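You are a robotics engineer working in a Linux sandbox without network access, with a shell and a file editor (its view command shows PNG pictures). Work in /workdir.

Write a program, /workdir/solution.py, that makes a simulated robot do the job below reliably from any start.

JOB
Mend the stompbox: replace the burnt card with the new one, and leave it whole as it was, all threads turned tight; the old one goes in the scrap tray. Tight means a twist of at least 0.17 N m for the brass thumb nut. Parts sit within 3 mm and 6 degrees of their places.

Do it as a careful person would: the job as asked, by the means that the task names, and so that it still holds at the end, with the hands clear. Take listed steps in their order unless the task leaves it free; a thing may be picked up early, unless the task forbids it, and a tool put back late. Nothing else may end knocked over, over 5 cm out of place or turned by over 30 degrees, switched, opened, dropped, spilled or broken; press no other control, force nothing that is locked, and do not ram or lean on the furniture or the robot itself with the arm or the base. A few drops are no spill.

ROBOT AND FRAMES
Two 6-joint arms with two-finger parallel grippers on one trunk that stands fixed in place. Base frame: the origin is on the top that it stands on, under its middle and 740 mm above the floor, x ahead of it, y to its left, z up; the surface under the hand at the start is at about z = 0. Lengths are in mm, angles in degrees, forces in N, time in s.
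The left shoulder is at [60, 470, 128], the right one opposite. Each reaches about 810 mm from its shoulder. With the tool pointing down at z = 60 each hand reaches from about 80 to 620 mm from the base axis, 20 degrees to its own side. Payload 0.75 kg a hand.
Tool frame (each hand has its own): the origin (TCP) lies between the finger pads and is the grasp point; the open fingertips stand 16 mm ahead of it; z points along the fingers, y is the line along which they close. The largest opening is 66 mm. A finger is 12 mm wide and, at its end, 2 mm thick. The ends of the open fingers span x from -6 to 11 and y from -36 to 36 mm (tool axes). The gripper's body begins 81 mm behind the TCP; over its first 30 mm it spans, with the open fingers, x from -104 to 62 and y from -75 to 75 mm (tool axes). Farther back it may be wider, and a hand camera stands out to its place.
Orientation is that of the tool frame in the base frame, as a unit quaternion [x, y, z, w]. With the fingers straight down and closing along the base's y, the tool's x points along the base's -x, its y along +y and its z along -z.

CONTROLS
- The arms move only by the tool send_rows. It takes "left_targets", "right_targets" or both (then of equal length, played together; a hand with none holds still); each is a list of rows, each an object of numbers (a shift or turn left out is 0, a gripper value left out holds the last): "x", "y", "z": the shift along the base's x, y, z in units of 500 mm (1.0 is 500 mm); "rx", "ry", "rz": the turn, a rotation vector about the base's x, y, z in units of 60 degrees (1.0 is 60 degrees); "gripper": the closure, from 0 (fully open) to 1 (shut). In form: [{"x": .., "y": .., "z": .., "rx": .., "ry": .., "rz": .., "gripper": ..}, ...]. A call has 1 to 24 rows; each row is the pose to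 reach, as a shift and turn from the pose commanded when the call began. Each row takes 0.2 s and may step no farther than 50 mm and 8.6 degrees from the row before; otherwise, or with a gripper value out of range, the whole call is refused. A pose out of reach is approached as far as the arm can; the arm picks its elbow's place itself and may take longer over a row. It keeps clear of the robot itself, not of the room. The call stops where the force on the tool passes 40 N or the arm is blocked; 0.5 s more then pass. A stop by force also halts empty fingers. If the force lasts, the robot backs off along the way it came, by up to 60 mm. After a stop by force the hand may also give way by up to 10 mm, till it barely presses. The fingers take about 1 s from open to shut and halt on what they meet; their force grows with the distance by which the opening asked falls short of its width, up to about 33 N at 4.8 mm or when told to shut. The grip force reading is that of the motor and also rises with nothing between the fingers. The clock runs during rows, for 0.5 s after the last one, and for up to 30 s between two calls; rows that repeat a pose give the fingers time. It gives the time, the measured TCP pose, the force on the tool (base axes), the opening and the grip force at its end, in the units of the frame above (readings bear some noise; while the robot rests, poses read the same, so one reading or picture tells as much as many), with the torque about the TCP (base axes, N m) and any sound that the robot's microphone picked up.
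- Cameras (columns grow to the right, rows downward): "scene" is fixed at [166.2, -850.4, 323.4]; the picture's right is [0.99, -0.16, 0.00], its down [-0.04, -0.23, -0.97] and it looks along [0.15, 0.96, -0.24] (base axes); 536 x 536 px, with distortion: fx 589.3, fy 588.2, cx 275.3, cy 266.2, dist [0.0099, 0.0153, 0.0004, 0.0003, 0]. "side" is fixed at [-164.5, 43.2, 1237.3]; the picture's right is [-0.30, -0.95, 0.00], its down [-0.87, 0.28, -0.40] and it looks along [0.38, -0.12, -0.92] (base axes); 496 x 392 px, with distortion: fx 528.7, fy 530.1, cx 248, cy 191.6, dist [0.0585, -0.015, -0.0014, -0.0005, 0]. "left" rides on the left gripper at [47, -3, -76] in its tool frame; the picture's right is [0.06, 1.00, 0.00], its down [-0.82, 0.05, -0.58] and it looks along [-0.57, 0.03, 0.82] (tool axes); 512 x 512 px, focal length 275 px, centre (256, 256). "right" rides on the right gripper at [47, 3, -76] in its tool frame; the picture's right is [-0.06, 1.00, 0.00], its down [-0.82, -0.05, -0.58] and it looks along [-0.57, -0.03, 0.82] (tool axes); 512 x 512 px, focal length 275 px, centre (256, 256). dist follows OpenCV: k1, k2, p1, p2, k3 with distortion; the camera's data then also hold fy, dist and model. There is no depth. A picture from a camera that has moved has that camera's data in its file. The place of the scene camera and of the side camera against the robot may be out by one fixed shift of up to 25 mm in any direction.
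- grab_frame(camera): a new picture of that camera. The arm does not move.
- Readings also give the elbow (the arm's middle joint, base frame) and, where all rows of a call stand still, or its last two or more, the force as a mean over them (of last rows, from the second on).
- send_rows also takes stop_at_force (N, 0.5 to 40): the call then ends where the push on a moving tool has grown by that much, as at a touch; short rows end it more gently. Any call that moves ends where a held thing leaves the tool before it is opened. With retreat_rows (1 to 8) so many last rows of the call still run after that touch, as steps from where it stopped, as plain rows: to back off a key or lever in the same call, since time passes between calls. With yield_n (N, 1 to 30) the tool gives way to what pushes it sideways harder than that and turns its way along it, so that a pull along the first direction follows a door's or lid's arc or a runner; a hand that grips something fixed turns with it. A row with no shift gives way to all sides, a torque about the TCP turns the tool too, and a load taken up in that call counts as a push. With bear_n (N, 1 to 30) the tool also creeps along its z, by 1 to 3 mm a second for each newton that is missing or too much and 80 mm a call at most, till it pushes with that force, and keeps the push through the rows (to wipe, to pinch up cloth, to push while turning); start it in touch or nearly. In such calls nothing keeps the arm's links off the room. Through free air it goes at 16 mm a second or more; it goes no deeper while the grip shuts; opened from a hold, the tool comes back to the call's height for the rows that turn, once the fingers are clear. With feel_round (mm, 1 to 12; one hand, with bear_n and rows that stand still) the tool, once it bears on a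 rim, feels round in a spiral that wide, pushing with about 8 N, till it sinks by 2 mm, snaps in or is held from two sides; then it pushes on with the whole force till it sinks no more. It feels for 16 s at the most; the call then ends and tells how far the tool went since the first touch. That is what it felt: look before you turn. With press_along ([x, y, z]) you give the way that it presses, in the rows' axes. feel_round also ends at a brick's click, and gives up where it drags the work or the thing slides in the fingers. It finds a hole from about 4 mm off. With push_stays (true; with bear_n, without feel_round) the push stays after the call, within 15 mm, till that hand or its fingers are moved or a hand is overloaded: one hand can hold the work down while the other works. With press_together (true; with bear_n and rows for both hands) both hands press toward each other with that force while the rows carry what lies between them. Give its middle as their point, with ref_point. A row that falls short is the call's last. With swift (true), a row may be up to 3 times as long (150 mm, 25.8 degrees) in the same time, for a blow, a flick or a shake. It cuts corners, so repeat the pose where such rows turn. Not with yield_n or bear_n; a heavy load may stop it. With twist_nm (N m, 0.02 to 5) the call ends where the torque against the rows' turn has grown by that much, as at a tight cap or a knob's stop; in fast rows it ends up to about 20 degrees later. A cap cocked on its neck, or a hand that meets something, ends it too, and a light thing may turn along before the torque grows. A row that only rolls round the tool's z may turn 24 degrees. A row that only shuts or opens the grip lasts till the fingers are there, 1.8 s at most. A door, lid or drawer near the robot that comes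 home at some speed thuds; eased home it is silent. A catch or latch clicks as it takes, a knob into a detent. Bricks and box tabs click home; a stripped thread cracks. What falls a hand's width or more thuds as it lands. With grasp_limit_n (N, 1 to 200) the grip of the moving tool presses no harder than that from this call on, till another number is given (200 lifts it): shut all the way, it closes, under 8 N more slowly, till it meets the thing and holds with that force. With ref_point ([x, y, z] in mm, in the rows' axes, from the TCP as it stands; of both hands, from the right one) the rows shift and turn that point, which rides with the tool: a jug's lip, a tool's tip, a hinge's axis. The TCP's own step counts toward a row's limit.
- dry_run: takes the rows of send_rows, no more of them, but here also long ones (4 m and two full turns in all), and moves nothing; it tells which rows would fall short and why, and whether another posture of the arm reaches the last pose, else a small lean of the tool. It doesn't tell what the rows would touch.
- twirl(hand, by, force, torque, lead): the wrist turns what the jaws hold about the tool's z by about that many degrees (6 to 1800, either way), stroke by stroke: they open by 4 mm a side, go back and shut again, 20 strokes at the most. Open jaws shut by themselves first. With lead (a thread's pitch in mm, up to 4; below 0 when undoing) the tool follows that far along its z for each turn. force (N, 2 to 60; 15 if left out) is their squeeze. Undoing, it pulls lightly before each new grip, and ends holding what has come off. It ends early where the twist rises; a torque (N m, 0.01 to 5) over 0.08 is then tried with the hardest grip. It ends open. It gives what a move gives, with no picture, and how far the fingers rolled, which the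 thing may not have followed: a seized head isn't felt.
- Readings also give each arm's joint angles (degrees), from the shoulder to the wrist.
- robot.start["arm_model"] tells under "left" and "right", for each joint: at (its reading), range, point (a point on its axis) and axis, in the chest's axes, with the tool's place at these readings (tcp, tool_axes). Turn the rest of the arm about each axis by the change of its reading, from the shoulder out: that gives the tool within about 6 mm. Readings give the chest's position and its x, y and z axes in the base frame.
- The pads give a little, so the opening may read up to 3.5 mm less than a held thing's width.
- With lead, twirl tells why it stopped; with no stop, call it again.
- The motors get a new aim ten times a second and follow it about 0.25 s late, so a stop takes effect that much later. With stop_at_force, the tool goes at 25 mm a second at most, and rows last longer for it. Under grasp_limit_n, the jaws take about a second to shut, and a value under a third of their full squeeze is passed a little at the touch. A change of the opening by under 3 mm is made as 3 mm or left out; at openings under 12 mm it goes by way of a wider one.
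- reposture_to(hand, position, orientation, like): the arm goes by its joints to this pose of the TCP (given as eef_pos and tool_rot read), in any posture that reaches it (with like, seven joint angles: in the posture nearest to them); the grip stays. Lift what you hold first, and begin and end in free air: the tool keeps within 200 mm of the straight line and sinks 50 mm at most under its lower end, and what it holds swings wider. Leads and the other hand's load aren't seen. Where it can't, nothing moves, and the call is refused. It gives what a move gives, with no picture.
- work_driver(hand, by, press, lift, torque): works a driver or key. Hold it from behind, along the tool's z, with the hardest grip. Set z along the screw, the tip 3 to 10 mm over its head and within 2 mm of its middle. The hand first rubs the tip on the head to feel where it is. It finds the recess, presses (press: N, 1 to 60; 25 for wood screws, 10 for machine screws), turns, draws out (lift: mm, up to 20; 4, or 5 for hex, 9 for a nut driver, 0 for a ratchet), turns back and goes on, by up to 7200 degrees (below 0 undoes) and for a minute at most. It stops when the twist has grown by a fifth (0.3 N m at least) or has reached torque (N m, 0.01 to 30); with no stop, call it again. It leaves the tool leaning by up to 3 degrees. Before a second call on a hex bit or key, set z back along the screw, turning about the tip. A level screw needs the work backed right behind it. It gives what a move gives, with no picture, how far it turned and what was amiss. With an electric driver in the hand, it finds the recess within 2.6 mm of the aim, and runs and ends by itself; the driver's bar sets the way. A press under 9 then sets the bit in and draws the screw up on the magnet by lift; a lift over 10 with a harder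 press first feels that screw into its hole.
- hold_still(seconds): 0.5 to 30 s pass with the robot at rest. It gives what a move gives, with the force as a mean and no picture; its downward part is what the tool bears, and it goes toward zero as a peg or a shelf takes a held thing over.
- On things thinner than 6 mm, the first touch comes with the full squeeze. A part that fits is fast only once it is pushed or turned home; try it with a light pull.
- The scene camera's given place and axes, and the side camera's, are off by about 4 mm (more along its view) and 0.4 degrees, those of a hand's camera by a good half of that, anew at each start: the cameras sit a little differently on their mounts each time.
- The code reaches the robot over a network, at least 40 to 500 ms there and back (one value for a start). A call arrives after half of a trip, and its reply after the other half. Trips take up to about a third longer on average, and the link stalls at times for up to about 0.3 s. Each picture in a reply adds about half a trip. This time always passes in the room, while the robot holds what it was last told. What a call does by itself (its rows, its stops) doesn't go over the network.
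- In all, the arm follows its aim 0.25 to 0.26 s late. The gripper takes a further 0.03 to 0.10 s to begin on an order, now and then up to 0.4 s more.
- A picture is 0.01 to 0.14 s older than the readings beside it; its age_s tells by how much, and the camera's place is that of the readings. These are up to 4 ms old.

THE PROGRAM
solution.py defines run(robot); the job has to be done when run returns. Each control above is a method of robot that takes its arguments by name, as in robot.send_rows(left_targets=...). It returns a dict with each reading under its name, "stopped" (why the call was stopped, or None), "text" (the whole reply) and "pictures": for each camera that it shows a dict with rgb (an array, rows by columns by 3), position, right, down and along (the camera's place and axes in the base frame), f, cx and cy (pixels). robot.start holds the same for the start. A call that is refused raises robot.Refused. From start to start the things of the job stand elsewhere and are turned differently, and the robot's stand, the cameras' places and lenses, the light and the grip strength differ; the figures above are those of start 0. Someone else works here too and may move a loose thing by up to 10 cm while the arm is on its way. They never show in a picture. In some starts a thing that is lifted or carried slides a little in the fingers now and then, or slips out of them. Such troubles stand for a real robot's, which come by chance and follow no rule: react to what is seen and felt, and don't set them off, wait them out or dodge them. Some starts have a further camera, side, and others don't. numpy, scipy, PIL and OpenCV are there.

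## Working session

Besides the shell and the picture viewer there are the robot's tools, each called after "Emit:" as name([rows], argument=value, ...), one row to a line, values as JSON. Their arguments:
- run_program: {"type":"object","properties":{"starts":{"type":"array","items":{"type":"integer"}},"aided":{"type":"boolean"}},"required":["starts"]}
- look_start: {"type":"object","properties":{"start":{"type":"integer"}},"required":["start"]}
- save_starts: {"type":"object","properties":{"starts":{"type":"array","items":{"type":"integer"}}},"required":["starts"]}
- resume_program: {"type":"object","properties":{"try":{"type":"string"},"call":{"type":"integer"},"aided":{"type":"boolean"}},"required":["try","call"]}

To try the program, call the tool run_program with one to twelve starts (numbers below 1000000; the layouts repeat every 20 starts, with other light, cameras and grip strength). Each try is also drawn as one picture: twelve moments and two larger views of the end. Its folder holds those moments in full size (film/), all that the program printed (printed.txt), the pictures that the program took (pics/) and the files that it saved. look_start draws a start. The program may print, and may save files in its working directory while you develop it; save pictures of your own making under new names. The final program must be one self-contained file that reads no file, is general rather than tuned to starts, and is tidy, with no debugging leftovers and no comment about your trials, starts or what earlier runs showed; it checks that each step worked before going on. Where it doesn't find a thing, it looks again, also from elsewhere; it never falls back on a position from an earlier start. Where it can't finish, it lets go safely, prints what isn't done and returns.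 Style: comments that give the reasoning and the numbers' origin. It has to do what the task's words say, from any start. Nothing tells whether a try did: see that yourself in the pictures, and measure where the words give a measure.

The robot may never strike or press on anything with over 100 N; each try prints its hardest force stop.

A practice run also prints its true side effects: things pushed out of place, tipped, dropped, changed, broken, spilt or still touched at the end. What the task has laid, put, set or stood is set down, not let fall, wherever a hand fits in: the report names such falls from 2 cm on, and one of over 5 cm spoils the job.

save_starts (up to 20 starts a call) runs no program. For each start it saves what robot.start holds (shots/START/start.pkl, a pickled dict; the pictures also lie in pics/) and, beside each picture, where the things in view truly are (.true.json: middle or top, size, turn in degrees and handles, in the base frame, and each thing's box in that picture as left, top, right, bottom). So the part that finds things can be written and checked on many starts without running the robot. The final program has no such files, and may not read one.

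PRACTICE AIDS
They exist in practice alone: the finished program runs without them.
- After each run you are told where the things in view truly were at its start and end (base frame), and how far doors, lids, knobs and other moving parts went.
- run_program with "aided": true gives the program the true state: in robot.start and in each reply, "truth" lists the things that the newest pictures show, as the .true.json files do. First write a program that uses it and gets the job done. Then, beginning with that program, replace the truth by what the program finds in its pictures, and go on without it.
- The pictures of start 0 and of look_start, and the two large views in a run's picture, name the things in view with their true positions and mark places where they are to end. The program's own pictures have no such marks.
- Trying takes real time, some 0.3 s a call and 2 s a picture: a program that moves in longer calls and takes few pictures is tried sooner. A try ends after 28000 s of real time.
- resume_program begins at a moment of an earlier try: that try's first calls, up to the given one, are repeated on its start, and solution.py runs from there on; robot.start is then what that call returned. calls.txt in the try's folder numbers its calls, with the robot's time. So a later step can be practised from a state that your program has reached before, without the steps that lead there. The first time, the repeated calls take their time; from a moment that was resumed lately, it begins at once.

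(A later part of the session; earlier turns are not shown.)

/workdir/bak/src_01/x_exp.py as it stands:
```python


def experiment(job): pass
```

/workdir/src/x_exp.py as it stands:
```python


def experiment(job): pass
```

View /workdir/tmp/v.png

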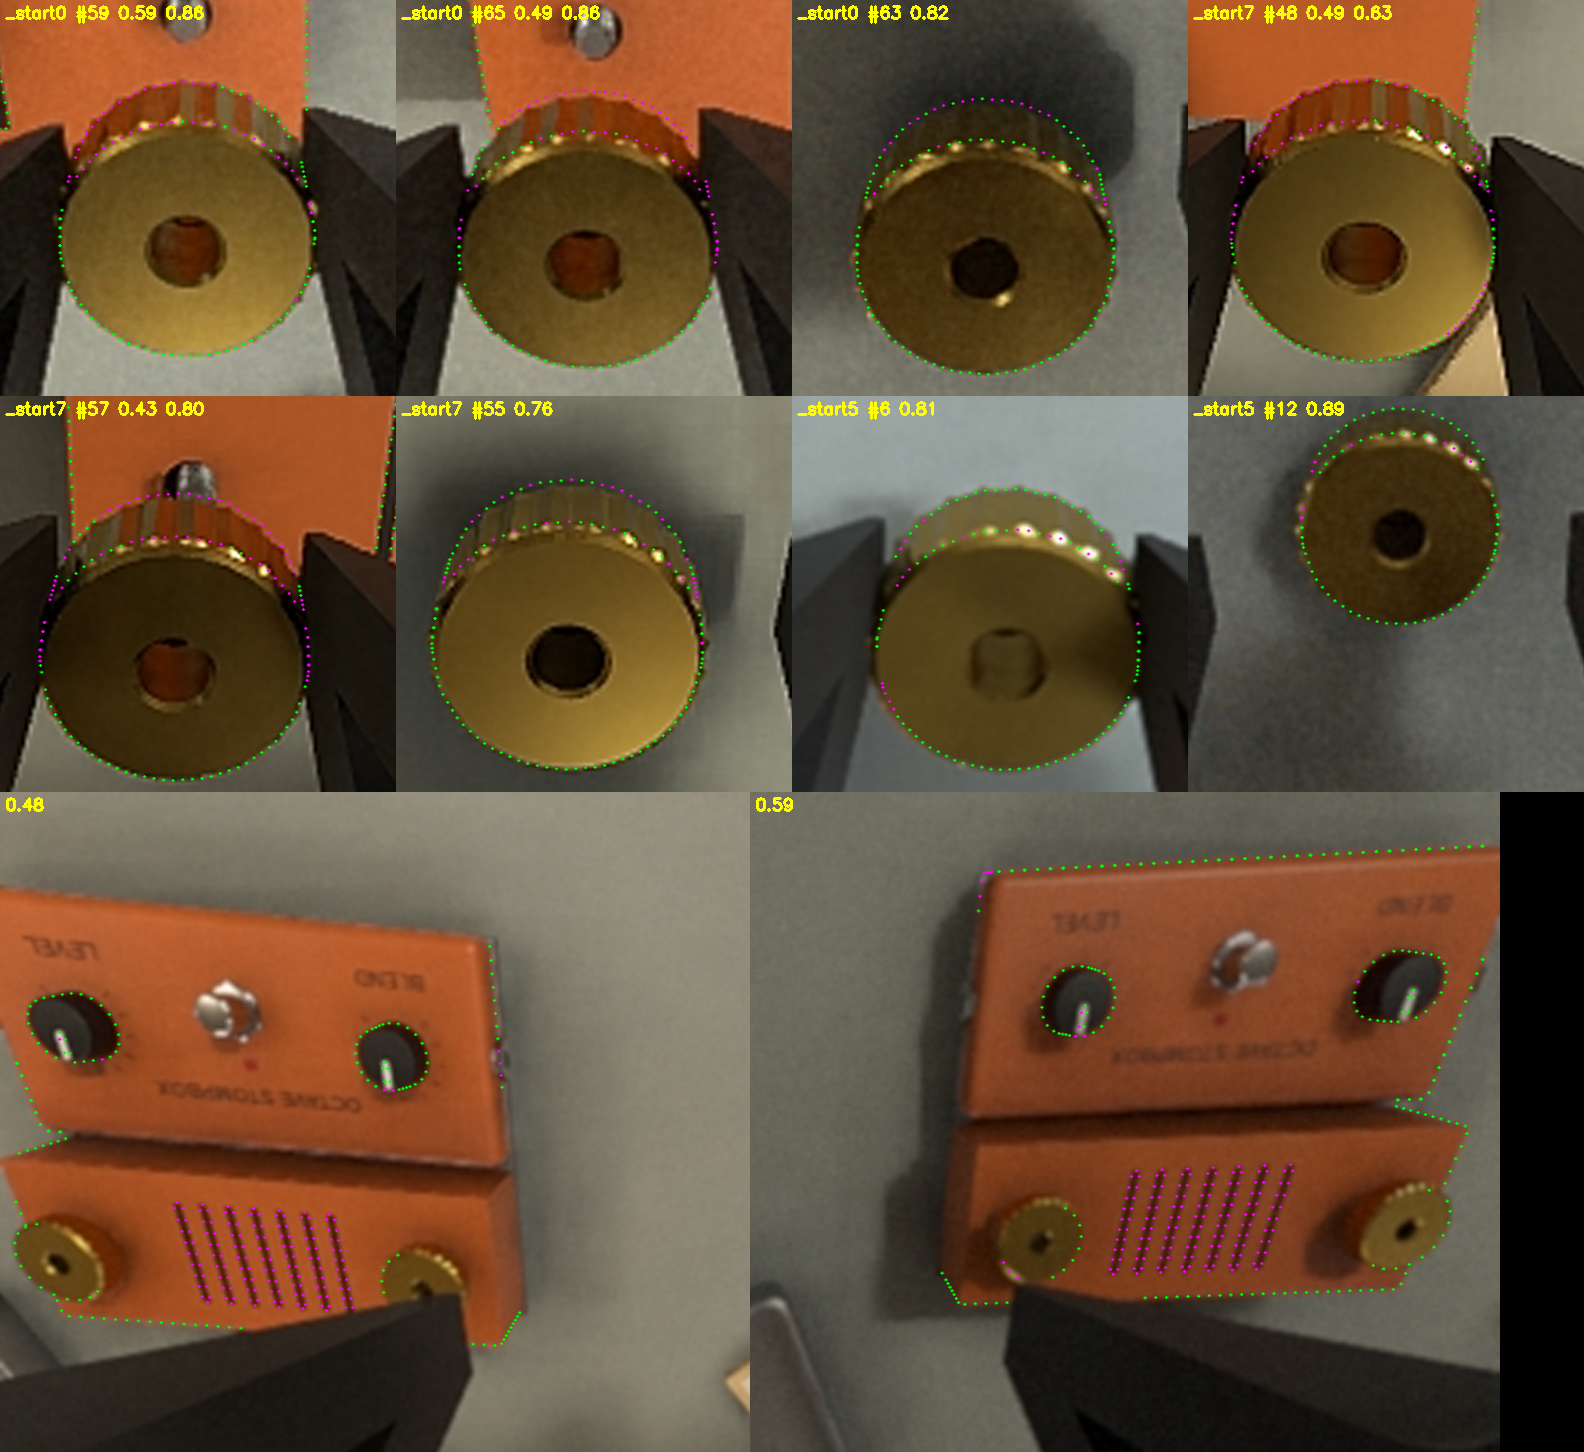

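```bash
cd /workdir && wc -l src/* && cat build.sh && cat src/a_vis.py
```

```text
  345 src/a_vis.py
  108 src/b_parts.py
  158 src/c_arm.py
  179 src/d_hand.py
  316 src/e_job.py
    3 src/x_exp.py
   44 src/z_dev.py
 1153 total
#!/bin/bash
# build.sh final | build.sh dev [RUN CALL]
cd /workdir
if [ "$1" = final ]; then cat src/[a-e]_*.py | grep -v '#D$' > solution.py
else cat src/[a-e]_*.py src/x_exp.py src/z_dev.py > solution.py
  if [ -n "$2" ]; then echo "REPLAY=('$2',$3)" >> solution.py; else echo "REPLAY=()" >> solution.py; fi
fi
python -m py_compile solution.py && wc -l solution.py
import cv2
import numpy as np
from numpy.linalg import norm
from scipy.spatial.transform import Rotation


class Stuck(Exception):
    """A step didn't work, and trying it again won't help."""


class Slipped(Exception):
    """The fingers no longer hold their part."""


# ---------------------------------------------------------------- poses (4 x 4; mm and degrees)

def pose(xyz=(0, 0, 0), yaw=0.0, turn=None):
    """A pose from a place and either a yaw or a rotation vector."""
    T = np.eye(4)
    T[:3, :3] = Rotation.from_rotvec((0, 0, yaw) if turn is None else turn, degrees=True).as_matrix()
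    T[:3, 3] = xyz
    return T


def inv(T):
    out = np.eye(4)
    out[:3, :3] = T[:3, :3].T
    out[:3, 3] = -T[:3, :3].T @ T[:3, 3]
    return out


def apply(T, points):
    return np.asarray(points, float) @ T[:3, :3].T + T[:3, 3]


def between(A, B):
    """The shift and the turn (a rotation vector), both in base axes, that lead from pose A to pose B."""
    return np.r_[B[:3, 3] - A[:3, 3], Rotation.from_matrix(B[:3, :3] @ A[:3, :3].T).as_rotvec(degrees=True)]


def moved_by(T, change):
    out = pose(turn=change[3:]) @ T
    out[:3, 3] = T[:3, 3] + change[:3]
    return out


def turned(T, turn):
    return moved_by(T, np.r_[0, 0, 0, turn])


def raised(T, by):
    return pose((0, 0, by)) @ T


def yaw_of(T):
    return np.degrees(np.arctan2(T[1, 0] - T[0, 1], T[0, 0] + T[1, 1]))


def righting(T):
    """The turn that brings the z axis of T upright."""
    axis = np.cross(T[:3, 2], [0, 0, 1])
    return np.degrees(np.arctan2(norm(axis), T[2, 2])) * axis / (norm(axis) + 1e-9)


def wrap(angle, period=360.0):
    return (angle + period / 2) % period - period / 2


DOWN = pose(turn=(0, 180, 0))

# ---------------------------------------------------------------- shapes

# Typical colours of the parts in the hands' pictures. Shiny faces mirror the room, so their colour is unknown.
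COLOURS = {
    'table': (125, 121, 107), 'orange': (175, 88, 43), 'black': (42, 38, 34), 'brass': (135, 100, 36),
    'green': (36, 76, 42), 'white': (205, 202, 180), 'wood': (182, 150, 100), 'pale': (150, 143, 130),
    'yellow': (195, 153, 55), 'blue': (42, 66, 105), 'cream': (200, 185, 145), 'plate': (108, 104, 98),
    'shade': (75, 70, 62), 'tarnish': (102, 88, 48), 'burnt': (60, 48, 33), 'singed': (128, 117, 91), 'unknown': (0, 0, 0),
}
NAMES = list(COLOURS)
UNKNOWN = NAMES.index('unknown')


def shade_free(rgb):
    """Log colour as two hue axes and a brightness axis; the last counts little, as shadows change it."""
    axes = np.array([[0.71, -0.71, 0.0], [0.41, 0.41, -0.82], [0.2, 0.2, 0.2]], np.float32)
    return np.log(np.asarray(rgb, np.float32) + 12.0) @ axes.T


PALETTE = shade_free([COLOURS[name] for name in NAMES])


class Solid:
    """A convex body between two level outlines (counter-clockwise), with its faces and edges.

    Its outline is searched for no farther off than scope (mm), so that it isn't mixed up with a like neighbour.
    """

    def __init__(self, low, high, colour, scope=np.inf):
        low, high = np.asarray(low, float), np.asarray(high, float)
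        self.low, self.high, n = low, high, len(low)
        ring, after = np.arange(n), (np.arange(n) + 1) % n
        normals = np.vstack([np.cross(low[after] - low, high - low),
                             np.cross(high[1] - high[0], high[2] - high[1]),
                             -np.cross(low[1] - low[0], low[2] - low[1])])
        self.normals = normals / norm(normals, axis=1, keepdims=True)
        self.offsets = np.sum(self.normals * np.vstack([low, high[:1], low[:1]]), axis=1)
        self.starts = np.vstack([high, low, low])
        self.ends = np.vstack([high[after], low[after], high])
        self.faces = np.c_[np.tile(ring, 3), np.r_[np.full(n, n), np.full(n, n + 1), (ring - 1) % n]]
        self.middle = np.vstack([low, high]).mean(axis=0)
        self.radius = norm(np.vstack([low, high]) - self.middle, axis=1).max()
        self.colour = NAMES.index(colour)
        self.scope = scope


def block(x, y, long, wide, z0, z1, colour, scope=np.inf, bevel=0.0):
    """A block whose top is smaller than its foot by bevel on every side."""
    corners = np.array([[-1, -1, 0], [1, -1, 0], [1, 1, 0], [-1, 1, 0]])
    half = np.array([long / 2, wide / 2, 0])
    return Solid(corners * half + [x, y, z0], corners * (half - bevel) + [x, y, z1], colour, scope)


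def drum(x, y, r0, r1, z0, z1, colour, scope=np.inf):
    """A round body, as a prism of 20 sides that lie as much inside the circle as outside it."""
    a = np.radians(np.arange(0, 360, 18))
    ring = 1.006 * np.c_[np.cos(a), np.sin(a), 0 * a]
    return Solid(r0 * ring + [x, y, z0], r1 * ring + [x, y, z1], colour, scope)


def placed(shape, T):
    return [Solid(apply(T, solid.low), apply(T, solid.high), NAMES[solid.colour], solid.scope) for solid in shape]


def cast(shape, eyes, rays, depth, colour):
    """Lower depth and set colour wherever a ray meets a solid of the shape sooner."""
    eyes = np.broadcast_to(eyes, rays.shape)
    length2 = np.sum(rays * rays, axis=1)
    for solid in shape:
        to = solid.middle - eyes
        near = np.flatnonzero(np.sum(to * to, axis=1) - np.sum(rays * to, axis=1) ** 2 / length2 < solid.radius ** 2)
        if len(near):
            slope = rays[near] @ solid.normals.T
            t = (solid.offsets - eyes[near] @ solid.normals.T) / np.where(np.abs(slope) < 1e-9, 1e-9, slope)
            enter = np.where(slope < 0, t, 0).max(axis=1)
            hit = (enter < np.where(slope >= 0, t, 1e6).min(axis=1)) & (enter < depth[near])
            depth[near[hit]], colour[near[hit]] = enter[hit], solid.colour


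def swatches(shape, counts):
    """Spots of the shape as seen from above, so many of each colour; 'table' spots lie within 12 mm round it."""
    corners = np.vstack([solid.starts for solid in shape])
    spots = np.random.default_rng(0).uniform(corners.min(axis=0) - 12, corners.max(axis=0) + 12, (8000, 3))
    spots[:, 2] = 200
    depth, colour = np.full(len(spots), 1e6), np.zeros(len(spots), int)
    cast(shape, spots, np.tile([0.0, 0.0, -1.0], (len(spots), 1)), depth, colour)
    spots[:, 2] = np.where(depth < 1e6, 200 - depth, corners[:, 2].max() / 2)
    return {name: spots[colour == NAMES.index(name)][:count] for name, count in counts.items()}


# ---------------------------------------------------------------- fitting a shape to a picture

class Fit:
    """A fitted pose, the share and number of outline points that found their edge, and the pose's spread."""

    def __init__(self, T, share=0.0, count=0, spread=(np.inf,) * 6):
        self.T, self.share, self.count, self.spread = T, share, count, np.array(spread)


class View:
    """A picture of a hand's camera. All poses given to it are in the camera's frame.

    front lists what the hand brings into the picture (its fingers and its part), as pairs of shape and pose.
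    """

    def __init__(self, picture):
        self.f, self.centre = picture['f'], np.array([picture['cx'], picture['cy']]) - 0.5
        self.size = np.array(picture['rgb'].shape[1::-1])
        self.smooth = cv2.GaussianBlur(picture['rgb'].astype(np.float32), (0, 0), 0.6)
        self.logs, self.likes = shade_free(cv2.GaussianBlur(self.smooth, (0, 0), 1.2)), {}
        self.read = pose(picture['position'])
        u, _, vt = np.linalg.svd(np.array([picture['right'], picture['down'], picture['along']]).T)
        self.read[:3, :3] = u @ vt
        self.front = []

    def pixels(self, points):
        return points[..., :2] / np.maximum(points[..., 2:], 1e-3) * self.f + self.centre

    def within(self, pixels, margin):
        return np.all((pixels > margin) & (pixels < self.size - 1 - margin), axis=-1)

    def sample(self, pixels):
        x, y = np.moveaxis(pixels.astype(np.float32), -1, 0)
        return cv2.remap(self.smooth, x, y, cv2.INTER_LINEAR, borderMode=cv2.BORDER_REPLICATE)

    def cast(self, pixels, scene):
        """Depth and colour of the nearest solid of the scene at each pixel."""
        rays = np.c_[(pixels - self.centre) / self.f, np.ones(len(pixels))]
        depth, colour = np.full(len(pixels), 1e6), np.zeros(len(pixels), int)
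        for shape, T in scene:
            cast(shape, inv(T)[:3, 3], rays @ T[:3, :3], depth, colour)
        return depth, colour

    def clear(self):
        """For each pixel, whether the hand leaves it free; the picture's border counts as hidden."""
        x, y = np.meshgrid(np.arange(4, self.size[0], 8), np.arange(4, self.size[1], 8))
        free = (self.cast(np.c_[x.ravel(), y.ravel()], self.front)[0] > 1e5).reshape(x.shape)
        free = cv2.resize(free.astype(np.float32), tuple(map(int, self.size))) > 0.8
        free[[0, -1]] = free[:, [0, -1]] = False
        return free

    def likeness(self, name):
        """For each pixel, how like that colour it is, from 0 to 1. 'shade' is a grey darker than on both sides."""
        if name not in self.likes and name == 'shade':
            dip = cv2.morphologyEx(self.logs[..., 2], cv2.MORPH_BLACKHAT, np.ones((25, 25), np.uint8))
            vivid = cv2.dilate(norm((self.logs - PALETTE[0])[..., :2], axis=2), np.ones((15, 15), np.uint8))
            self.likes[name] = cv2.GaussianBlur(np.minimum(dip / 0.12, 1) * (vivid < 0.25), (0, 0), 1.5)
        elif name not in self.likes:
            # The light's cast changes a hue by about 0.05 and a shadow the brightness by up to 0.4;
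            # a sheen pales a colour by up to a third of its distance from the table's grey.
            colour = PALETTE[NAMES.index(name)]
            a, b = (colour - PALETTE[0])[:2]
            vivid = np.hypot(a, b)
            axes = np.array([[a, b, 0], [-b, a, 0], [0, 0, vivid]]) / vivid
            spread = [0.12 + 0.25 * vivid, 0.11, 0.22 if name in ('white', 'burnt') else 0.45]
            apart = norm((self.logs - colour) @ axes.T / spread, axis=2)
            self.likes[name] = np.clip(2 - apart, 0, 1)
        return self.likes[name]

    def search(self, spots, T, radius, turn, step):
        """Scores and poses, best first, at which the picture shows the spots' colours, shifting in T's plane.

        The first colour is the part's own: 'table' and 'black' spots may show any other. Bare table scores below 0.
        """
        free, own = self.clear(), self.likeness(next(iter(spots)))
        votes = {name: np.dstack([0.15 - own if name in ('table', 'black') else self.likeness(name) - 0.45,
                                  np.ones_like(own)]) * free[..., None] for name in spots}
        size = max(norm(points[:, :2], axis=1).max() for points in spots.values())
        shifts = np.mgrid[-radius:radius + 0.1:step, -radius:radius + 0.1:step, 0:1].reshape(3, -1).T @ T[:3, :3].T
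        if radius > size:
            shifts = shifts[self.within(self.pixels(T[:3, 3] + shifts), 0)]
        yaws = np.linspace(-turn, turn, 1 + 2 * int(np.ceil(np.radians(turn) * size / step / 1.3)))
        sums = np.zeros((len(yaws), len(shifts), 2))
        for total, yaw in zip(sums, yaws):
            for name, points in spots.items():
                at = self.pixels((apply(T @ pose(yaw=yaw), points) + shifts[:, None]).astype(np.float32))
                at = np.clip(np.rint(at), 0, self.size - 1).astype(int)
                total += votes[name][at[..., 1], at[..., 0]].sum(axis=1)
        found, best = [], sums[..., 0].max(axis=0)
        while len(found) < 3 and best.max(initial=0) > 0:
            k = best.argmax()
            j = sums[:, k, 0].argmax()
            # The score is the mean over the spots in sight, reckoned as half of them at least.
            found.append((best[k] / max(sums[j, k, 1], sum(map(len, spots.values())) / 2), pose(shifts[k]) @ T @ pose(yaw=yaws[j])))
            best[norm(shifts - shifts[k], axis=1) < size] = 0
        return found

    def outline(self, shape, T, others, reach):
        """Points 3 px apart on the shape's visible outlines, the normal at each and the colour step across it."""
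        eye = inv(T)[:3, 3]
        points, along, middles = [np.zeros((0, 3))], [np.zeros((0, 3))], [np.zeros((0, 3))]
        for solid in shape:
            scale = self.f / norm(solid.middle - eye)
            if solid.colour == UNKNOWN or solid.scope * scale < max(reach - 2, 0.01):
                continue
            facing = solid.normals @ eye > solid.offsets
            rim = facing[solid.faces[:, 0]] != facing[solid.faces[:, 1]]
            a, b = solid.starts[rim], solid.ends[rim]
            length = norm(b - a, axis=1)
            count = np.floor(length * scale / 3 + 0.7).astype(int)
            edge = np.repeat(np.arange(len(a)), count)
            share = (np.arange(len(edge)) - np.repeat(np.cumsum(count) - count, count) + 0.5) / count[edge]
            points.append(a[edge] + share[:, None] * (b - a)[edge])
            along.append((b - a)[edge] / length[edge, None])
            middles.append(np.tile(solid.middle, (len(edge), 1)))
        points, along, middles = np.vstack(points), np.vstack(along), np.vstack(middles)
        seen = apply(T, points)
        at = self.pixels(seen)
        tangent = self.pixels(apply(T, points + 0.1 * along)) - at
        normal = tangent[:, ::-1] * [1, -1] / (norm(tangent, axis=1, keepdims=True) + 1e-9)
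        normal *= np.sign(np.sum(normal * (at - self.pixels(apply(T, middles))), axis=1))[:, None]
        keep = self.within(at, 4) & (seen[:, 2] > 20)
        points, seen, at, normal = points[keep], seen[keep], at[keep], normal[keep]
        # Only a plain step counts: one colour for some 1.5 px on either side, and nothing in front.
        probes = np.vstack([at + s * normal for s in (-0.05, -1.2, 0.3, 1.8)])
        depth, colour = (v.reshape(4, -1) for v in self.cast(probes, [(shape, T), *others, *self.front]))
        step = PALETTE[colour[2]] - PALETTE[colour[0]]
        keep = ((np.minimum(depth[0], depth[2]) > seen[:, 2] - 1.5) & (colour[0] == colour[1])
                & (colour[2] == colour[3]) & np.all(colour != UNKNOWN, axis=0) & (norm(step, axis=1) > 0.12))
        return points[keep], normal[keep], step[keep]

    def edges(self, at, normal, step, reach):
        """How far along its normal each expected edge is found, and how clearly (1: as expected)."""
        s = np.arange(-reach - 2.0, reach + 2.1, 0.5)
        tangent = normal[:, ::-1] * [1, -1]
        line = at[:, None] + s[None, :, None] * normal[:, None]
        rgb = sum(self.sample(line + k * tangent[:, None]) for k in (-1, 0, 1)) / 3
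        logs = shade_free(rgb)
        size = norm(step, axis=1)[:, None]
        change = logs[:, 7:-1] - logs[:, 1:-7]
        match = np.einsum('nsk,nk->ns', change, step) / size
        astray = np.sqrt(np.maximum(np.sum(change ** 2, axis=2) - match ** 2, 0))
        clear = (match - 0.6 * astray) / size
        s = s[4:-4]
        best = np.argmax(np.minimum(clear, 0.6 + 0.2 * clear) * (1 - 0.4 * (s / reach) ** 2), axis=1)
        rows = np.arange(len(at))
        # The log picks the edge but shifts it to the dark side; the mean place of the plain change doesn't.
        window = np.clip(best[:, None] + 4 + np.arange(-4, 5), 0, rgb.shape[1] - 1)
        local = rgb[rows[:, None], window]
        rise = np.maximum(np.einsum('nsk,nk->ns', np.diff(local, axis=1), local[:, -1] - local[:, 0]), 0) ** 2
        return s[best] + rise @ (np.arange(8) * 0.5 - 1.75) / (rise.sum(axis=1) + 1e-9), clear[rows, best]

    def fit(self, shape, T, slack, reaches, pivot, others=()):
        """Move the shape from T till its outlines lie on the picture's edges, searched within each reach (px).

        slack is how far T may be out (mm along and degrees about the shape's axes, at pivot).
        """
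        start, moved = T @ pose(pivot), np.zeros(6)
        prior = np.diag(1 / np.square(np.array(slack, float)))
        result = Fit(T)
        for reach in reaches:
            points, normal, step = self.outline(shape, T, others, reach)
            if len(points) < 12:
                result = Fit(T)
                continue
            at = self.pixels(apply(T, points))
            offset, clear = self.edges(at, normal, step, reach)
            found = at + offset[:, None] * normal
            trust = np.clip((clear - 0.12) / 0.3, 0, 1)
            for scale in np.geomspace(reach / 2, max(reach / 8, 0.4), 5):
                seen = apply(T, points)
                miss = np.sum((found - self.pixels(seen)) * normal, axis=1)
                pull = np.c_[normal, -np.sum(normal * seen[:, :2], axis=1) / seen[:, 2]] * self.f / seen[:, 2:]
                pull = pull @ start[:3, :3]
                lever = (seen - apply(T, pivot)) @ start[:3, :3]
                J = np.c_[pull, np.radians(np.cross(lever, pull))]
                # Neighbours share their errors, so a point counts as 1.5 px of noise.
                weight = trust / (1 + (miss / scale) ** 2) ** 2 / 1.5 ** 2
                H = J.T @ (J * weight[:, None]) + prior
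                moved += np.linalg.solve(H, J.T @ (weight * miss) - prior @ moved)
                T = start @ pose(moved[:3], turn=moved[3:]) @ pose(-np.asarray(pivot, float))
            good = (clear > 0.2) & (np.abs(miss) < 1.0)
            result = Fit(T, good.mean(), int(good.sum()), np.sqrt(np.diag(np.linalg.inv(H))))
            result.dbg = (points, normal, found, trust, miss, good)  #D
        return result
```

```bash
cd /workdir && cat src/b_parts.py src/c_arm.py
```

```text
# ---------------------------------------------------------------- the parts (mm, measured in close pictures)

def fingers(opening):
    """The two fingertips in the tool's frame, and a rough bound on the rest of the fingers."""
    rings = np.array([[[-48, 9, -70], [34, 9, -70], [34, 66, -70], [-48, 66, -70]],
                      [[-15.7, 4.2, -24], [15.8, 4.2, -24], [15.8, 24.1, -24], [-15.7, 24.1, -24]],
                      [[-0.7, 0, 16], [9.1, 0, 16], [9.1, 2.2, 16], [-0.7, 2.2, 16]]]) + [0, opening / 2, 0]
    shape = []
    for side in (-1, 1):
        root, middle, tip = (rings * [1, side, 1])[:, ::side]
        shape += [Solid(root, middle, 'unknown'), Solid(middle, tip, 'black')]
    return shape


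# The box's frame lies on the table under its middle, with x along it and y from the footswitch to the cover.
BODY = [block(0, -30.07, 149.8, 65.6, 12, 24.4, 'orange'), block(0, -30.07, 149.8, 65.6, 24.4, 27.4, 'orange', bevel=3),
        block(0, 0, 150, 126, 5, 9, 'plate', 0), block(0, 11.05, 66.3, 3.2, 9, 9.05, 'pale', 1.5),
        drum(0, -39, 8, 5, 27, 42, 'unknown')]
SOCKET = []
for sign in (-1, 1):
    BODY += [drum(47.05 * sign, -30.05, 9, 8.4, 27.4, 40, 'black'), drum(56 * sign, 33, 3.3, 3.3, 9, 57, 'unknown'),
             block(47.05 * sign, -26.05, 1.5, 7.3, 40, 40.05, 'white', 2)]
    SOCKET += [block(0, 33 + 7.1 * sign, 57, 2.7, 14.8, 16, 'cream', 2), block(27.1 * sign, 33, 2.7, 11.5, 14.8, 16, 'cream', 2)]
# The gap between body and cover is too dark to show an edge.
GAP = [block(0, 5, 150, 8, 9, 11.5, 'unknown')]

# Each loose part's frame lies under its middle, with the axes that it has on the box.
COVER = [block(0, 0, 150, 51.8, 1, 37.8, 'orange')] + [drum(x, 0, 4.2, 4.2, 37.8, 38, 'unknown') for x in (-56, 56)]
COVER += [block(x, 0, 2.4, 33.8, 37.8, 38, 'black', 2) for x in range(-24, 25, 8)]
# The nut's knurled side mirrors what it stands on, so it shows against the bench but not against the cover.
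NUT = [drum(0, 0, 12.2, 12.2, 4.4, 14.2, 'tarnish', 3), drum(0, 0, 12.2, 11.8, 14.2, 16.5, 'brass')]
NUT_ON_BOX = [drum(0, 0, 12.3, 12.3, 16.4, 16.5, 'brass'), drum(0, 0, 12, 12, 5, 16, 'unknown')]
BOTH_CARDS = [block(0, 2.1, 21.7, 17.7, 9.7, 25.2, 'unknown')]
BOTH_CARDS += [drum(-28.1, y, 3.4, 3.4, 9.7, 16.5, 'blue', 3) for y in (-1.9, 10.2)]
NEW_CARD = BOTH_CARDS + [block(0, 0, 70, 36, 8.1, 9.7, 'green'), block(0, -15.7, 66.4, 3.5, 9.7, 9.75, 'white', 2),
                         block(0, 2.1, 21.7, 17.7, 25.2, 25.3, 'pale', 2), block(0, 2.1, 9.1, 17.9, 25.3, 25.5, 'yellow', 3),
                         drum(28.1, 9.2, 3.5, 3.5, 9.7, 16.1, 'orange', 3)]
BURNT_CARD = BOTH_CARDS + [block(0, 0, 70, 36, 8.1, 9.7, 'burnt'), block(0, -15.7, 66.4, 3.5, 9.7, 9.75, 'singed', 2)]
BOARD = [block(0, -12, 129.8, 119.8, -9.7, -0.7, 'wood')]
# From above, the tray's rim and inner walls show as a dark band round a plain floor.
TRAY = [block(0, y, 140, 6, 4, 25, 'shade') for y in (-52, 52)] + [block(x, 0, 6, 110, 4, 25, 'shade') for x in (-67, 67)]

SEAT = pose((0, 33, 9))
NUT_SEATS = [pose((x, 33, 47)) for x in (-56, 56)]


class Thing:
    """A part, and its pose as a hand last saw it.

    period is the turn after which it looks the same (0 if round), least the share of its outline that has to be found.
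    """

    def __init__(self, name, shape, colours, period=360, least=0.62):
        self.name, self.colours, self.period, self.least = name, colours, period, least
        self.pose, self.shape = None, None
        self.reshape(shape)

    def reshape(self, shape):
        self.shape, self.spots = shape, {name: spots for name, spots in swatches(shape, self.colours).items() if len(spots)}
        corners = np.vstack([solid.starts for solid in shape])
        self.low, self.high = corners.min(axis=0), corners.max(axis=0)
        self.pivot = np.r_[(self.low + self.high)[:2] / 2, 0.3 * self.low[2] + 0.7 * self.high[2]]
        self.size = norm((self.high - self.low)[:2]) / 2

    def gaps(self, points):
        """How far these points lie outside the part's footprint."""
        local = apply(inv(self.pose), points)[..., :2]
        beyond = np.maximum(self.low[:2] - local, local - self.high[:2])
        return np.where(beyond.max(axis=-1) > 0, norm(np.maximum(beyond, 0), axis=-1), beyond.max(axis=-1))

    def fit(self, view, T, reaches, slack=(8, 8, 8, 4, 4, 6), others=()):
        # A round top says little about its tilt and nothing about its turn.
        slack = slack if self.period else (*slack[:3], 0.7, 0.7, 0.01)
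        return view.fit(self.shape, T, slack, reaches, self.pivot, others)

    def believes(self, fit):
        return fit.share >= self.least and fit.count >= 35 and fit.spread[:2].max() < 1.2

    def find(self, view, T, radius):
        """The fit of the part within radius of T, or None. The nearest and cheapest guesses come first."""
        step = max(1.5, self.size / 30)

        def refined(T):
            return [self.fit(view, near, (12, 8, 5, 3, 2))
                    for _, near in view.search(self.spots, T, 8 * step, 12 * bool(self.period), step)[:1]]

        fits = [self.fit(view, T, (6, 4, 2))]
        if fits[0].share < 0.85 or not self.believes(fits[0]):
            fits += refined(T)
        if not any(map(self.believes, fits)):
            wide = self.period / 2 if radius > 50 else 15 * bool(self.period)
            for _, place in view.search(self.spots, T, radius, wide, max(4.0, 3 * step)):
                fits += [fit for yaw in range(0, self.period or 1, 90) for fit in refined(place @ pose(yaw=yaw))]
        return max(filter(self.believes, fits), key=lambda fit: fit.share * fit.count, default=None)


class Tray(Thing):
    """Its shiny rim shows no steady edge, so the search's score decides: 0.15 to 0.3 on it, under 0.1 elsewhere."""

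    def find(self, view, T, radius):
        for _, place in view.search(self.spots, T, radius, 90, 5)[:1]:
            for score, near in view.search(self.spots, place, 8, 5, 2)[:1]:
                say('tray score %.2f' % score)  #D
                if score > 0.13:
                    return Fit(near)
        return None


# ---------------------------------------------------------------- moving an arm

# How stiff each joint is (N m/rad), from how far it gives under a known push.
STIFFNESS = np.array([43, 265, 227, 10, 117, 10])


class Arm:
    """One arm, in the poses that its motors read.

    Each joint rests anywhere within a dead band round its command. A move therefore leads each joint by half
    its band and ends with the command in the band's middle, where the joint stops creeping. The middle is
    learnt from where the joints come to rest.
    """

    def __init__(self, robot, side):
        self.robot, self.side = robot, side
        model = robot.start['arm_model'][side]
        self.used = [j for j in range(7) if norm(model['axis'][j]) > 0.5]
        self.axes = np.array([np.array(model['axis'][j]) / norm(model['axis'][j]) for j in self.used])
        self.points = np.array(model['point'])[self.used] + robot.start['chest position']
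        self.zero = np.array(model['at'])[self.used]
        self.home = self.pose_in(robot.start)
        self.note(robot.start)
        self.sense = np.sign(self.axes[5] @ self.home[:3, 2])
        self.shoulder, self.wrist = self.points[1], apply(inv(self.home), self.points[4])
        self.span = norm(self.points[2] - self.points[1]) + norm(self.points[4] - self.points[2])
        self.learnt, self.doubt = np.zeros(6), np.full(6, 0.15 ** 2)
        # Rows count from the last command, which the start doesn't tell; this call sets it.
        self.aim = self.forward(self.joints + self.band(self.joints)[0])[0]
        self.note(robot.reposture_to(hand=side, position=self.aim[:3, 3].tolist(), like=robot.start[side + '_joint angles'],
                                     orientation=Rotation.from_matrix(self.aim[:3, :3]).as_quat().tolist()))

    def pose_in(self, reply):
        return pose(reply[self.side + '_eef_pos'], turn=Rotation.from_quat(reply[self.side + '_tool_rot']).as_rotvec(degrees=True))

    def note(self, reply):
        self.reply, self.read, self.width = reply, self.pose_in(reply), reply[self.side + '_grip_width']
        self.joints = self.solve(self.read, np.array(reply[self.side + '_joint angles'])[self.used])

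    def forward(self, joints):
        """The tool's pose at these joint angles, and its change for a degree of each joint."""
        T, axes, points = np.eye(4), [], []
        turns = Rotation.from_rotvec(self.axes * (joints - self.zero)[:, None], degrees=True).as_matrix()
        for axis, point, turn in zip(self.axes, self.points, turns):
            axes.append(T[:3, :3] @ axis)
            points.append(apply(T, point))
            link = np.eye(4)
            link[:3, :3], link[:3, 3] = turn, point - turn @ point
            T = T @ link
        T = T @ self.home
        return T, np.c_[np.radians(np.cross(axes, T[:3, 3] - points)), axes].T

    def solve(self, T, joints):
        joints = joints.copy()
        for _ in range(40):
            now, J = self.forward(joints)
            step = np.linalg.solve(J.T @ J + 1e-3 * np.eye(6), J.T @ between(now, T))
            joints += step / max(1, np.abs(step).max() / 15)
            if np.abs(step).max() < 0.003:
                break
        return joints

    def spare(self, T):
        """How much farther the arm could stretch its wrist at this pose."""
        return self.span - norm(apply(T, self.wrist) - self.shoulder)

    def roll_at(self, T):
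        """About where the last joint stands at this pose, with the tool pointing down."""
        def against_arm(T):
            out = T[:2, 3] - self.shoulder[:2]
            return np.degrees(np.arctan2(out[1], out[0]) - np.arctan2(T[1, 1], T[0, 1]))
        return wrap(self.zero[5] + self.sense * (against_arm(T) - against_arm(self.home)))

    def band(self, joints):
        """Middle and half width of each joint's dead band; the shoulder's grow with the lever of the arm's weight."""
        lever = abs(np.degrees(self.forward(joints)[1][2, 1]))
        return (self.learnt + [0, -0.0028 * (lever - 50), -0.5, 0, 0, 0],
                np.array([0.17, 0.0016 * lever, 0.42, 0.13, 0.15, 0.22]))

    def give(self, joints, force):
        """How far each joint gives under an upward force on the tool."""
        return np.degrees(np.degrees(self.forward(joints)[1][2]) / 1000 * force / STIFFNESS)

    def send(self, aims, grips=(), **options):
        """Play these commanded poses, one a row, with openings by row number. Tells whether all of them ran."""
        for first in range(0, len(aims), 24):
            rows = [dict(zip(('x', 'y', 'z', 'rx', 'ry', 'rz'), map(float, between(self.aim, T) / ([500] * 3 + [60] * 3))))
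                    for T in aims[first:first + 24]]
            for k, opening in dict(grips).items():
                if first <= k < first + 24:
                    rows[k - first]['gripper'] = float(np.clip(1 - opening / 66.0, 0, 1))
            reply = self.robot.send_rows(**{self.side + '_targets': rows}, **options)
            self.note(reply)
            self.aim = aims[first:first + 24][-1]
            if reply['stopped'] or any('out of reach' in key for key in reply):
                say('SHORT', reply['text'][:300], {k: v for k, v in reply.items() if 'reach' in k})  #D
                self.aim = self.read.copy()
                return False
        return True

    def spaced(self, aims):
        """These poses, with more between wherever a row would pass the 50 mm or 8.6 degrees allowed."""
        out = [self.aim]
        for T in aims:
            last, change = out[-1], between(out[-1], T)
            count = int(max(norm(change[:3]) / 48, norm(change[3:]) / 8)) + 1
            out += [moved_by(last, change * k / count) for k in range(1, count + 1)]
        return out[1:]

    def move(self, goal, step=30.0, opening=None, learn=True):
        """Go straight to the goal, step mm a row at most; the wrist rolls the way that its stops allow."""
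        start, end = self.joints, self.solve(goal, self.joints)
        roll = np.r_[np.zeros(5), wrap(end[5]) - start[5]]
        change = between(self.read, self.forward(np.r_[end[:5], start[5]])[0])
        count = int(np.ceil(max(norm(change[:3]) / step, (norm(change[3:]) + abs(roll[5])) / 7.0, 1)))
        joints, lead, aims = start, np.zeros(6), []
        for k in range(1, count + 1):
            before = joints
            joints = self.solve(moved_by(self.read, change * k / count), np.r_[joints[:5], start[5]]) + roll * k / count
            middle, half = self.band(joints)
            lead = np.clip(lead + (joints - before) / 0.12, -1, 1)
            aims.append(self.forward(joints + middle + lead * half)[0])
        aims += [aims[-1]] * 2 + [self.forward(joints + middle)[0]]
        done = self.send(self.spaced(aims), {} if opening is None else {0: opening})
        JL.append((ROBOT[0].k - 1, self.side, start, joints, self.joints, lead, self.learnt.copy(), half, between(goal, self.read), learn))  #D
        self.doubt += 0.02 ** 2 + (0.002 * norm(joints - start)) ** 2
        if done and learn:
            gain = (np.abs(lead) == 1) * self.doubt / (self.doubt + 0.15 ** 2)
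            self.learnt += gain * np.clip(joints - self.joints, -1, 1)
            self.doubt *= 1 - gain
        return done

    def bear(self, goals, force):
        """Go through these poses with the joints wound up for a downward push of so many newtons.

        Just aiming lower would also push sideways, as the joints differ in stiffness.
        """
        aims, joints = [], self.joints
        for goal in goals:
            joints = self.solve(goal, joints)
            aims.append(self.forward(joints + self.band(joints)[0] - self.give(joints, force))[0])
        change = between(self.aim, aims[0])
        return self.send(self.spaced([moved_by(self.aim, change * k / 3) for k in (1, 2)] + aims + aims[-1:]))

    def set_opening(self, opening):
        self.send([self.aim], {0: opening})

    def roll(self, by, opening=None, **options):
        """Turn about the tool's own axis, 22 degrees a row, after setting the opening."""
        count = int(np.ceil(abs(by) / 22)) or 1
        aims = [self.aim @ pose(yaw=by * k / count) for k in (*range(count + 1), count)]
        return self.send(aims, {} if opening is None else {0: opening}, **options)

    def twist(self):
        """The torque with which the wrist turns clockwise, its own friction included."""
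        return -np.dot(self.reply[self.side + '_torque'], self.read[:3, 2])
```

```bash
cd /workdir && cat src/d_hand.py
```

```text
# ---------------------------------------------------------------- a hand that sees

class Hand(Arm):
    """An arm with its camera. Poses here are the read ones, righted by the lean that level things show."""

    def __init__(self, robot, side):
        super().__init__(robot, side)
        self.outward = np.sign(self.shoulder[1])
        # The fingers show in every picture, which tells where the camera truly sits against them.
        view = View(robot.start['pictures'][side])
        self.given = inv(self.home) @ view.read
        fit = view.fit(fingers(self.width), inv(self.given), (3, 3, 3, 0.3, 0.3, 0.3), (20, 14, 8, 4, 2), self.given[:3, 3])
        self.mount = inv(fit.T) if fit.share > 0.5 else self.given
        say(side, 'mount', self.mount[:3, 3] - self.given[:3, 3], fit.share)  #D
        self.lean = np.zeros(3)
        self.part, self.grip, self.grip_width = None, np.eye(4), 0.0

    def swing(self, T):
        """The turn of the arm's plane; the lean comes from the joints, so it turns with that."""
        out = T[:2, 3] - self.shoulder[:2]
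        return pose(yaw=np.degrees(np.arctan2(out[1], out[0])))[:3, :3]

    def tool(self):
        return turned(self.read, self.swing(self.read) @ self.lean)

    def reading(self, T):
        return turned(T, -self.swing(T) @ self.lean)

    def reachable(self, T, margin=8.0):
        """The pose, tipped outward about the held part (or the TCP) as far as it takes to reach it."""
        about, axis = (T @ self.grip)[:3, 3], -self.swing(T)[:, 1]
        for _ in range(80):
            if self.spare(self.reading(T)) >= margin:
                break
            T = pose(about, turn=0.5 * axis) @ pose(-about) @ T
        return T

    def go(self, T, within=None, **options):
        """Move there, again if need be till the readings are within so many mm."""
        T = self.reachable(T)
        for _ in range(4):
            if not self.move(self.reading(T), **options):
                raise Stuck(f'the {self.side} arm was stopped on its way')
            self.check_grip()
            miss = between(self.tool(), T)
            if within is None or max(norm(miss[:2]), abs(miss[2]) / 2, norm(miss[3:]) / 1.5) < within:
                return
            options.pop('opening', None)

    def travel(self, T, opening=None):
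        """Go there by way of a height that clears everything: the nuts, at 64 mm, stand highest."""
        def lifted(T):
            lowest = T[2, 3] - 16 if self.part is None else (T @ self.grip)[2, 3]
            return raised(T, max(0, 82 - lowest))

        if norm(between(self.tool(), T)[[0, 1, 5]]) > 12:
            if between(self.tool(), lifted(self.tool()))[2] > 5:
                self.go(lifted(self.tool()))
            self.go(lifted(T), opening=opening)
        if abs(between(self.tool(), T)[2]) > 8 or opening is not None and abs(self.width - opening) > 3:
            self.go(T, opening=opening, step=20)

    def check_grip(self):
        if self.part is not None and self.width < self.grip_width - 5:
            part, self.part, self.grip = self.part, None, np.eye(4)
            raise Slipped(part.name)

    def look(self, behind=None):
        """A new picture. A held part is fitted anew, as it may have slid; behind is the thing that it hides."""
        picture = self.robot.grab_frame(camera=self.side)['pictures'][self.side]
        view = View(picture)
        self.read = view.read @ inv(self.given)
        self.joints = self.solve(self.read, self.joints)
        view.front = [(fingers(self.width), inv(self.mount))]
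        keep(self, picture)  #D
        if self.part is not None:
            others = [] if behind is None else [(behind.shape, inv(self.tool() @ self.mount) @ behind.pose)]
            T = inv(self.mount) @ self.grip
            fit = self.part.fit(view, T, (4, 3, 2), (1.5, 1.5, 1.5, 2, 2, 2), others)
            if fit.share < 0.75:
                tries = [self.part.fit(view, T @ pose((x, 0, z)), (12, 8, 5, 3, 2), (5, 5, 5, 6, 10, 6), others)
                         for x in (-4, 0, 4) for z in (-4, 0)]
                fit = max([fit, *tries], key=lambda other: other.share + 0.1 * (other is fit))
            drawn(self.part, fit, T, self.mount)  #D
            if fit.share > 0.45:
                self.grip = self.mount @ fit.T
            view.front.append((self.part.shape, inv(self.mount) @ self.grip))
        return view

    def sight(self, thing, radius=30, view=None, level=True):
        """Look for the thing within radius of where it was, and tell whether it is there."""
        view = view or self.look(thing)
        fit = thing.find(view, inv(self.tool() @ self.mount) @ thing.pose, radius)
        if fit is None:
            say('NOT FOUND', thing.name, radius)  #D
            return False
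        T = self.tool() @ self.mount @ fit.T
        if level:
            if norm(righting(T)) > 10 or abs(T[2, 3] - thing.pose[2, 3]) > 25:
                say('IMPLAUSIBLE', thing.name, T[:3, 3], righting(T))  #D
                return False
            if thing.period:
                self.lean += self.swing(self.read).T @ righting(T) / (1 + np.sum(fit.spread[3:5] ** 2))
            T = self.tool() @ self.mount @ fit.T @ pose(thing.pivot)
            T = turned(T, righting(T)) @ pose(-thing.pivot)
        drawn(thing, fit, inv(self.tool() @ self.mount) @ thing.pose, inv(fit.T), self)  #D
        thing.pose = T
        return True

    def offset(self, thing, goal):
        """How far the held part (or the tool) is from the goal, a pose in the thing's frame."""
        return between(goal, inv(thing.pose) @ self.tool() @ self.grip)

    def align(self, thing, goal, within):
        """Move and look in turn till the held part (or the tool) is within so many mm of the goal."""
        for _ in range(6):
            self.go(thing.pose @ goal @ inv(self.grip), within=0.7 * within, step=10)
            if not self.sight(thing):
                return False
            miss = between(self.tool() @ self.grip, self.reachable(thing.pose @ goal @ inv(self.grip)) @ self.grip)
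            say('   align', miss)  #D
            if max(norm(miss[:2]), abs(miss[2]) / 2, norm(miss[3:5]) / 2.5, abs(miss[5]) / 1.5) < within:
                break
        return norm(miss[:2]) < 3 * within

    def hold(self, part, width):
        """Shut on the part and tell whether it is there: the pads give, so the opening reads a little under its width."""
        self.set_opening(0)
        say('hold', part.name, self.width)  #D
        if not width - 4.5 < self.width < width + 2:
            return False
        self.part, self.grip, self.grip_width = part, inv(self.tool()) @ part.pose, self.width
        return True

    def release(self, opening):
        if self.part is not None:
            self.part.pose = self.tool() @ self.grip
        self.part, self.grip = None, np.eye(4)
        self.set_opening(opening)

    def lower(self, depth):
        """Sink by up to depth, and tell whether something was met: then the arm falls behind by what 2 N bend it."""
        goal = self.read.copy()
        bend = (self.forward(self.joints)[1] @ self.give(self.joints, 2.0))[2]
        step = np.clip(bend, 1.2, 2.0)
        for _ in range(int(np.ceil(depth / step))):
            goal = raised(goal, -step)
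            done = self.move(goal, learn=False)
            self.check_grip()
            say('   lower', between(goal, self.read)[:3], 'bend %.1f' % bend, self.reply.get('heard', ''))  #D
            if not done or self.read[2, 3] - goal[2, 3] > 1.2 + bend:
                return True
        return False

    def seek(self, thing, seat, rim, play):
        """Try the held part at one spot after another till it sinks past the rim, so many mm over its seat.

        The arm is too soft sideways to slide a part about. The pictures are good to about 0.8 mm; each miss
        makes the spots within play mm of it unlikely, and the likeliest one left comes next.
        """
        spots = np.mgrid[-3:3.1:0.2, -3:3.1:0.2]
        chance = np.exp(-0.5 * (norm(spots, axis=0) / 0.8) ** 2) + 0.003
        drift = np.zeros(2)
        for _ in range(12):
            spot = spots.reshape(2, -1)[:, cv2.GaussianBlur(chance, (0, 0), play / 0.2).argmax()]
            over = thing.pose @ seat @ pose((*(spot - drift), rim + 2)) @ inv(self.grip)
            self.go(over, within=1.0, step=10)
            self.move(self.reading(self.reachable(raised(over, -6))), step=2, learn=False)
            self.check_grip()
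            at = self.offset(thing, seat)
            say('   peck', spot, at)  #D
            if at[2] < rim - 2.2:
                return True
            chance *= 1 - 0.8 * (np.abs(spots - at[:2, None, None]).max(axis=0) < play)
            drift += 0.4 * (at[:2] - spot)
            self.go(raised(self.tool(), rim + 2 - at[2]))
        return False
```

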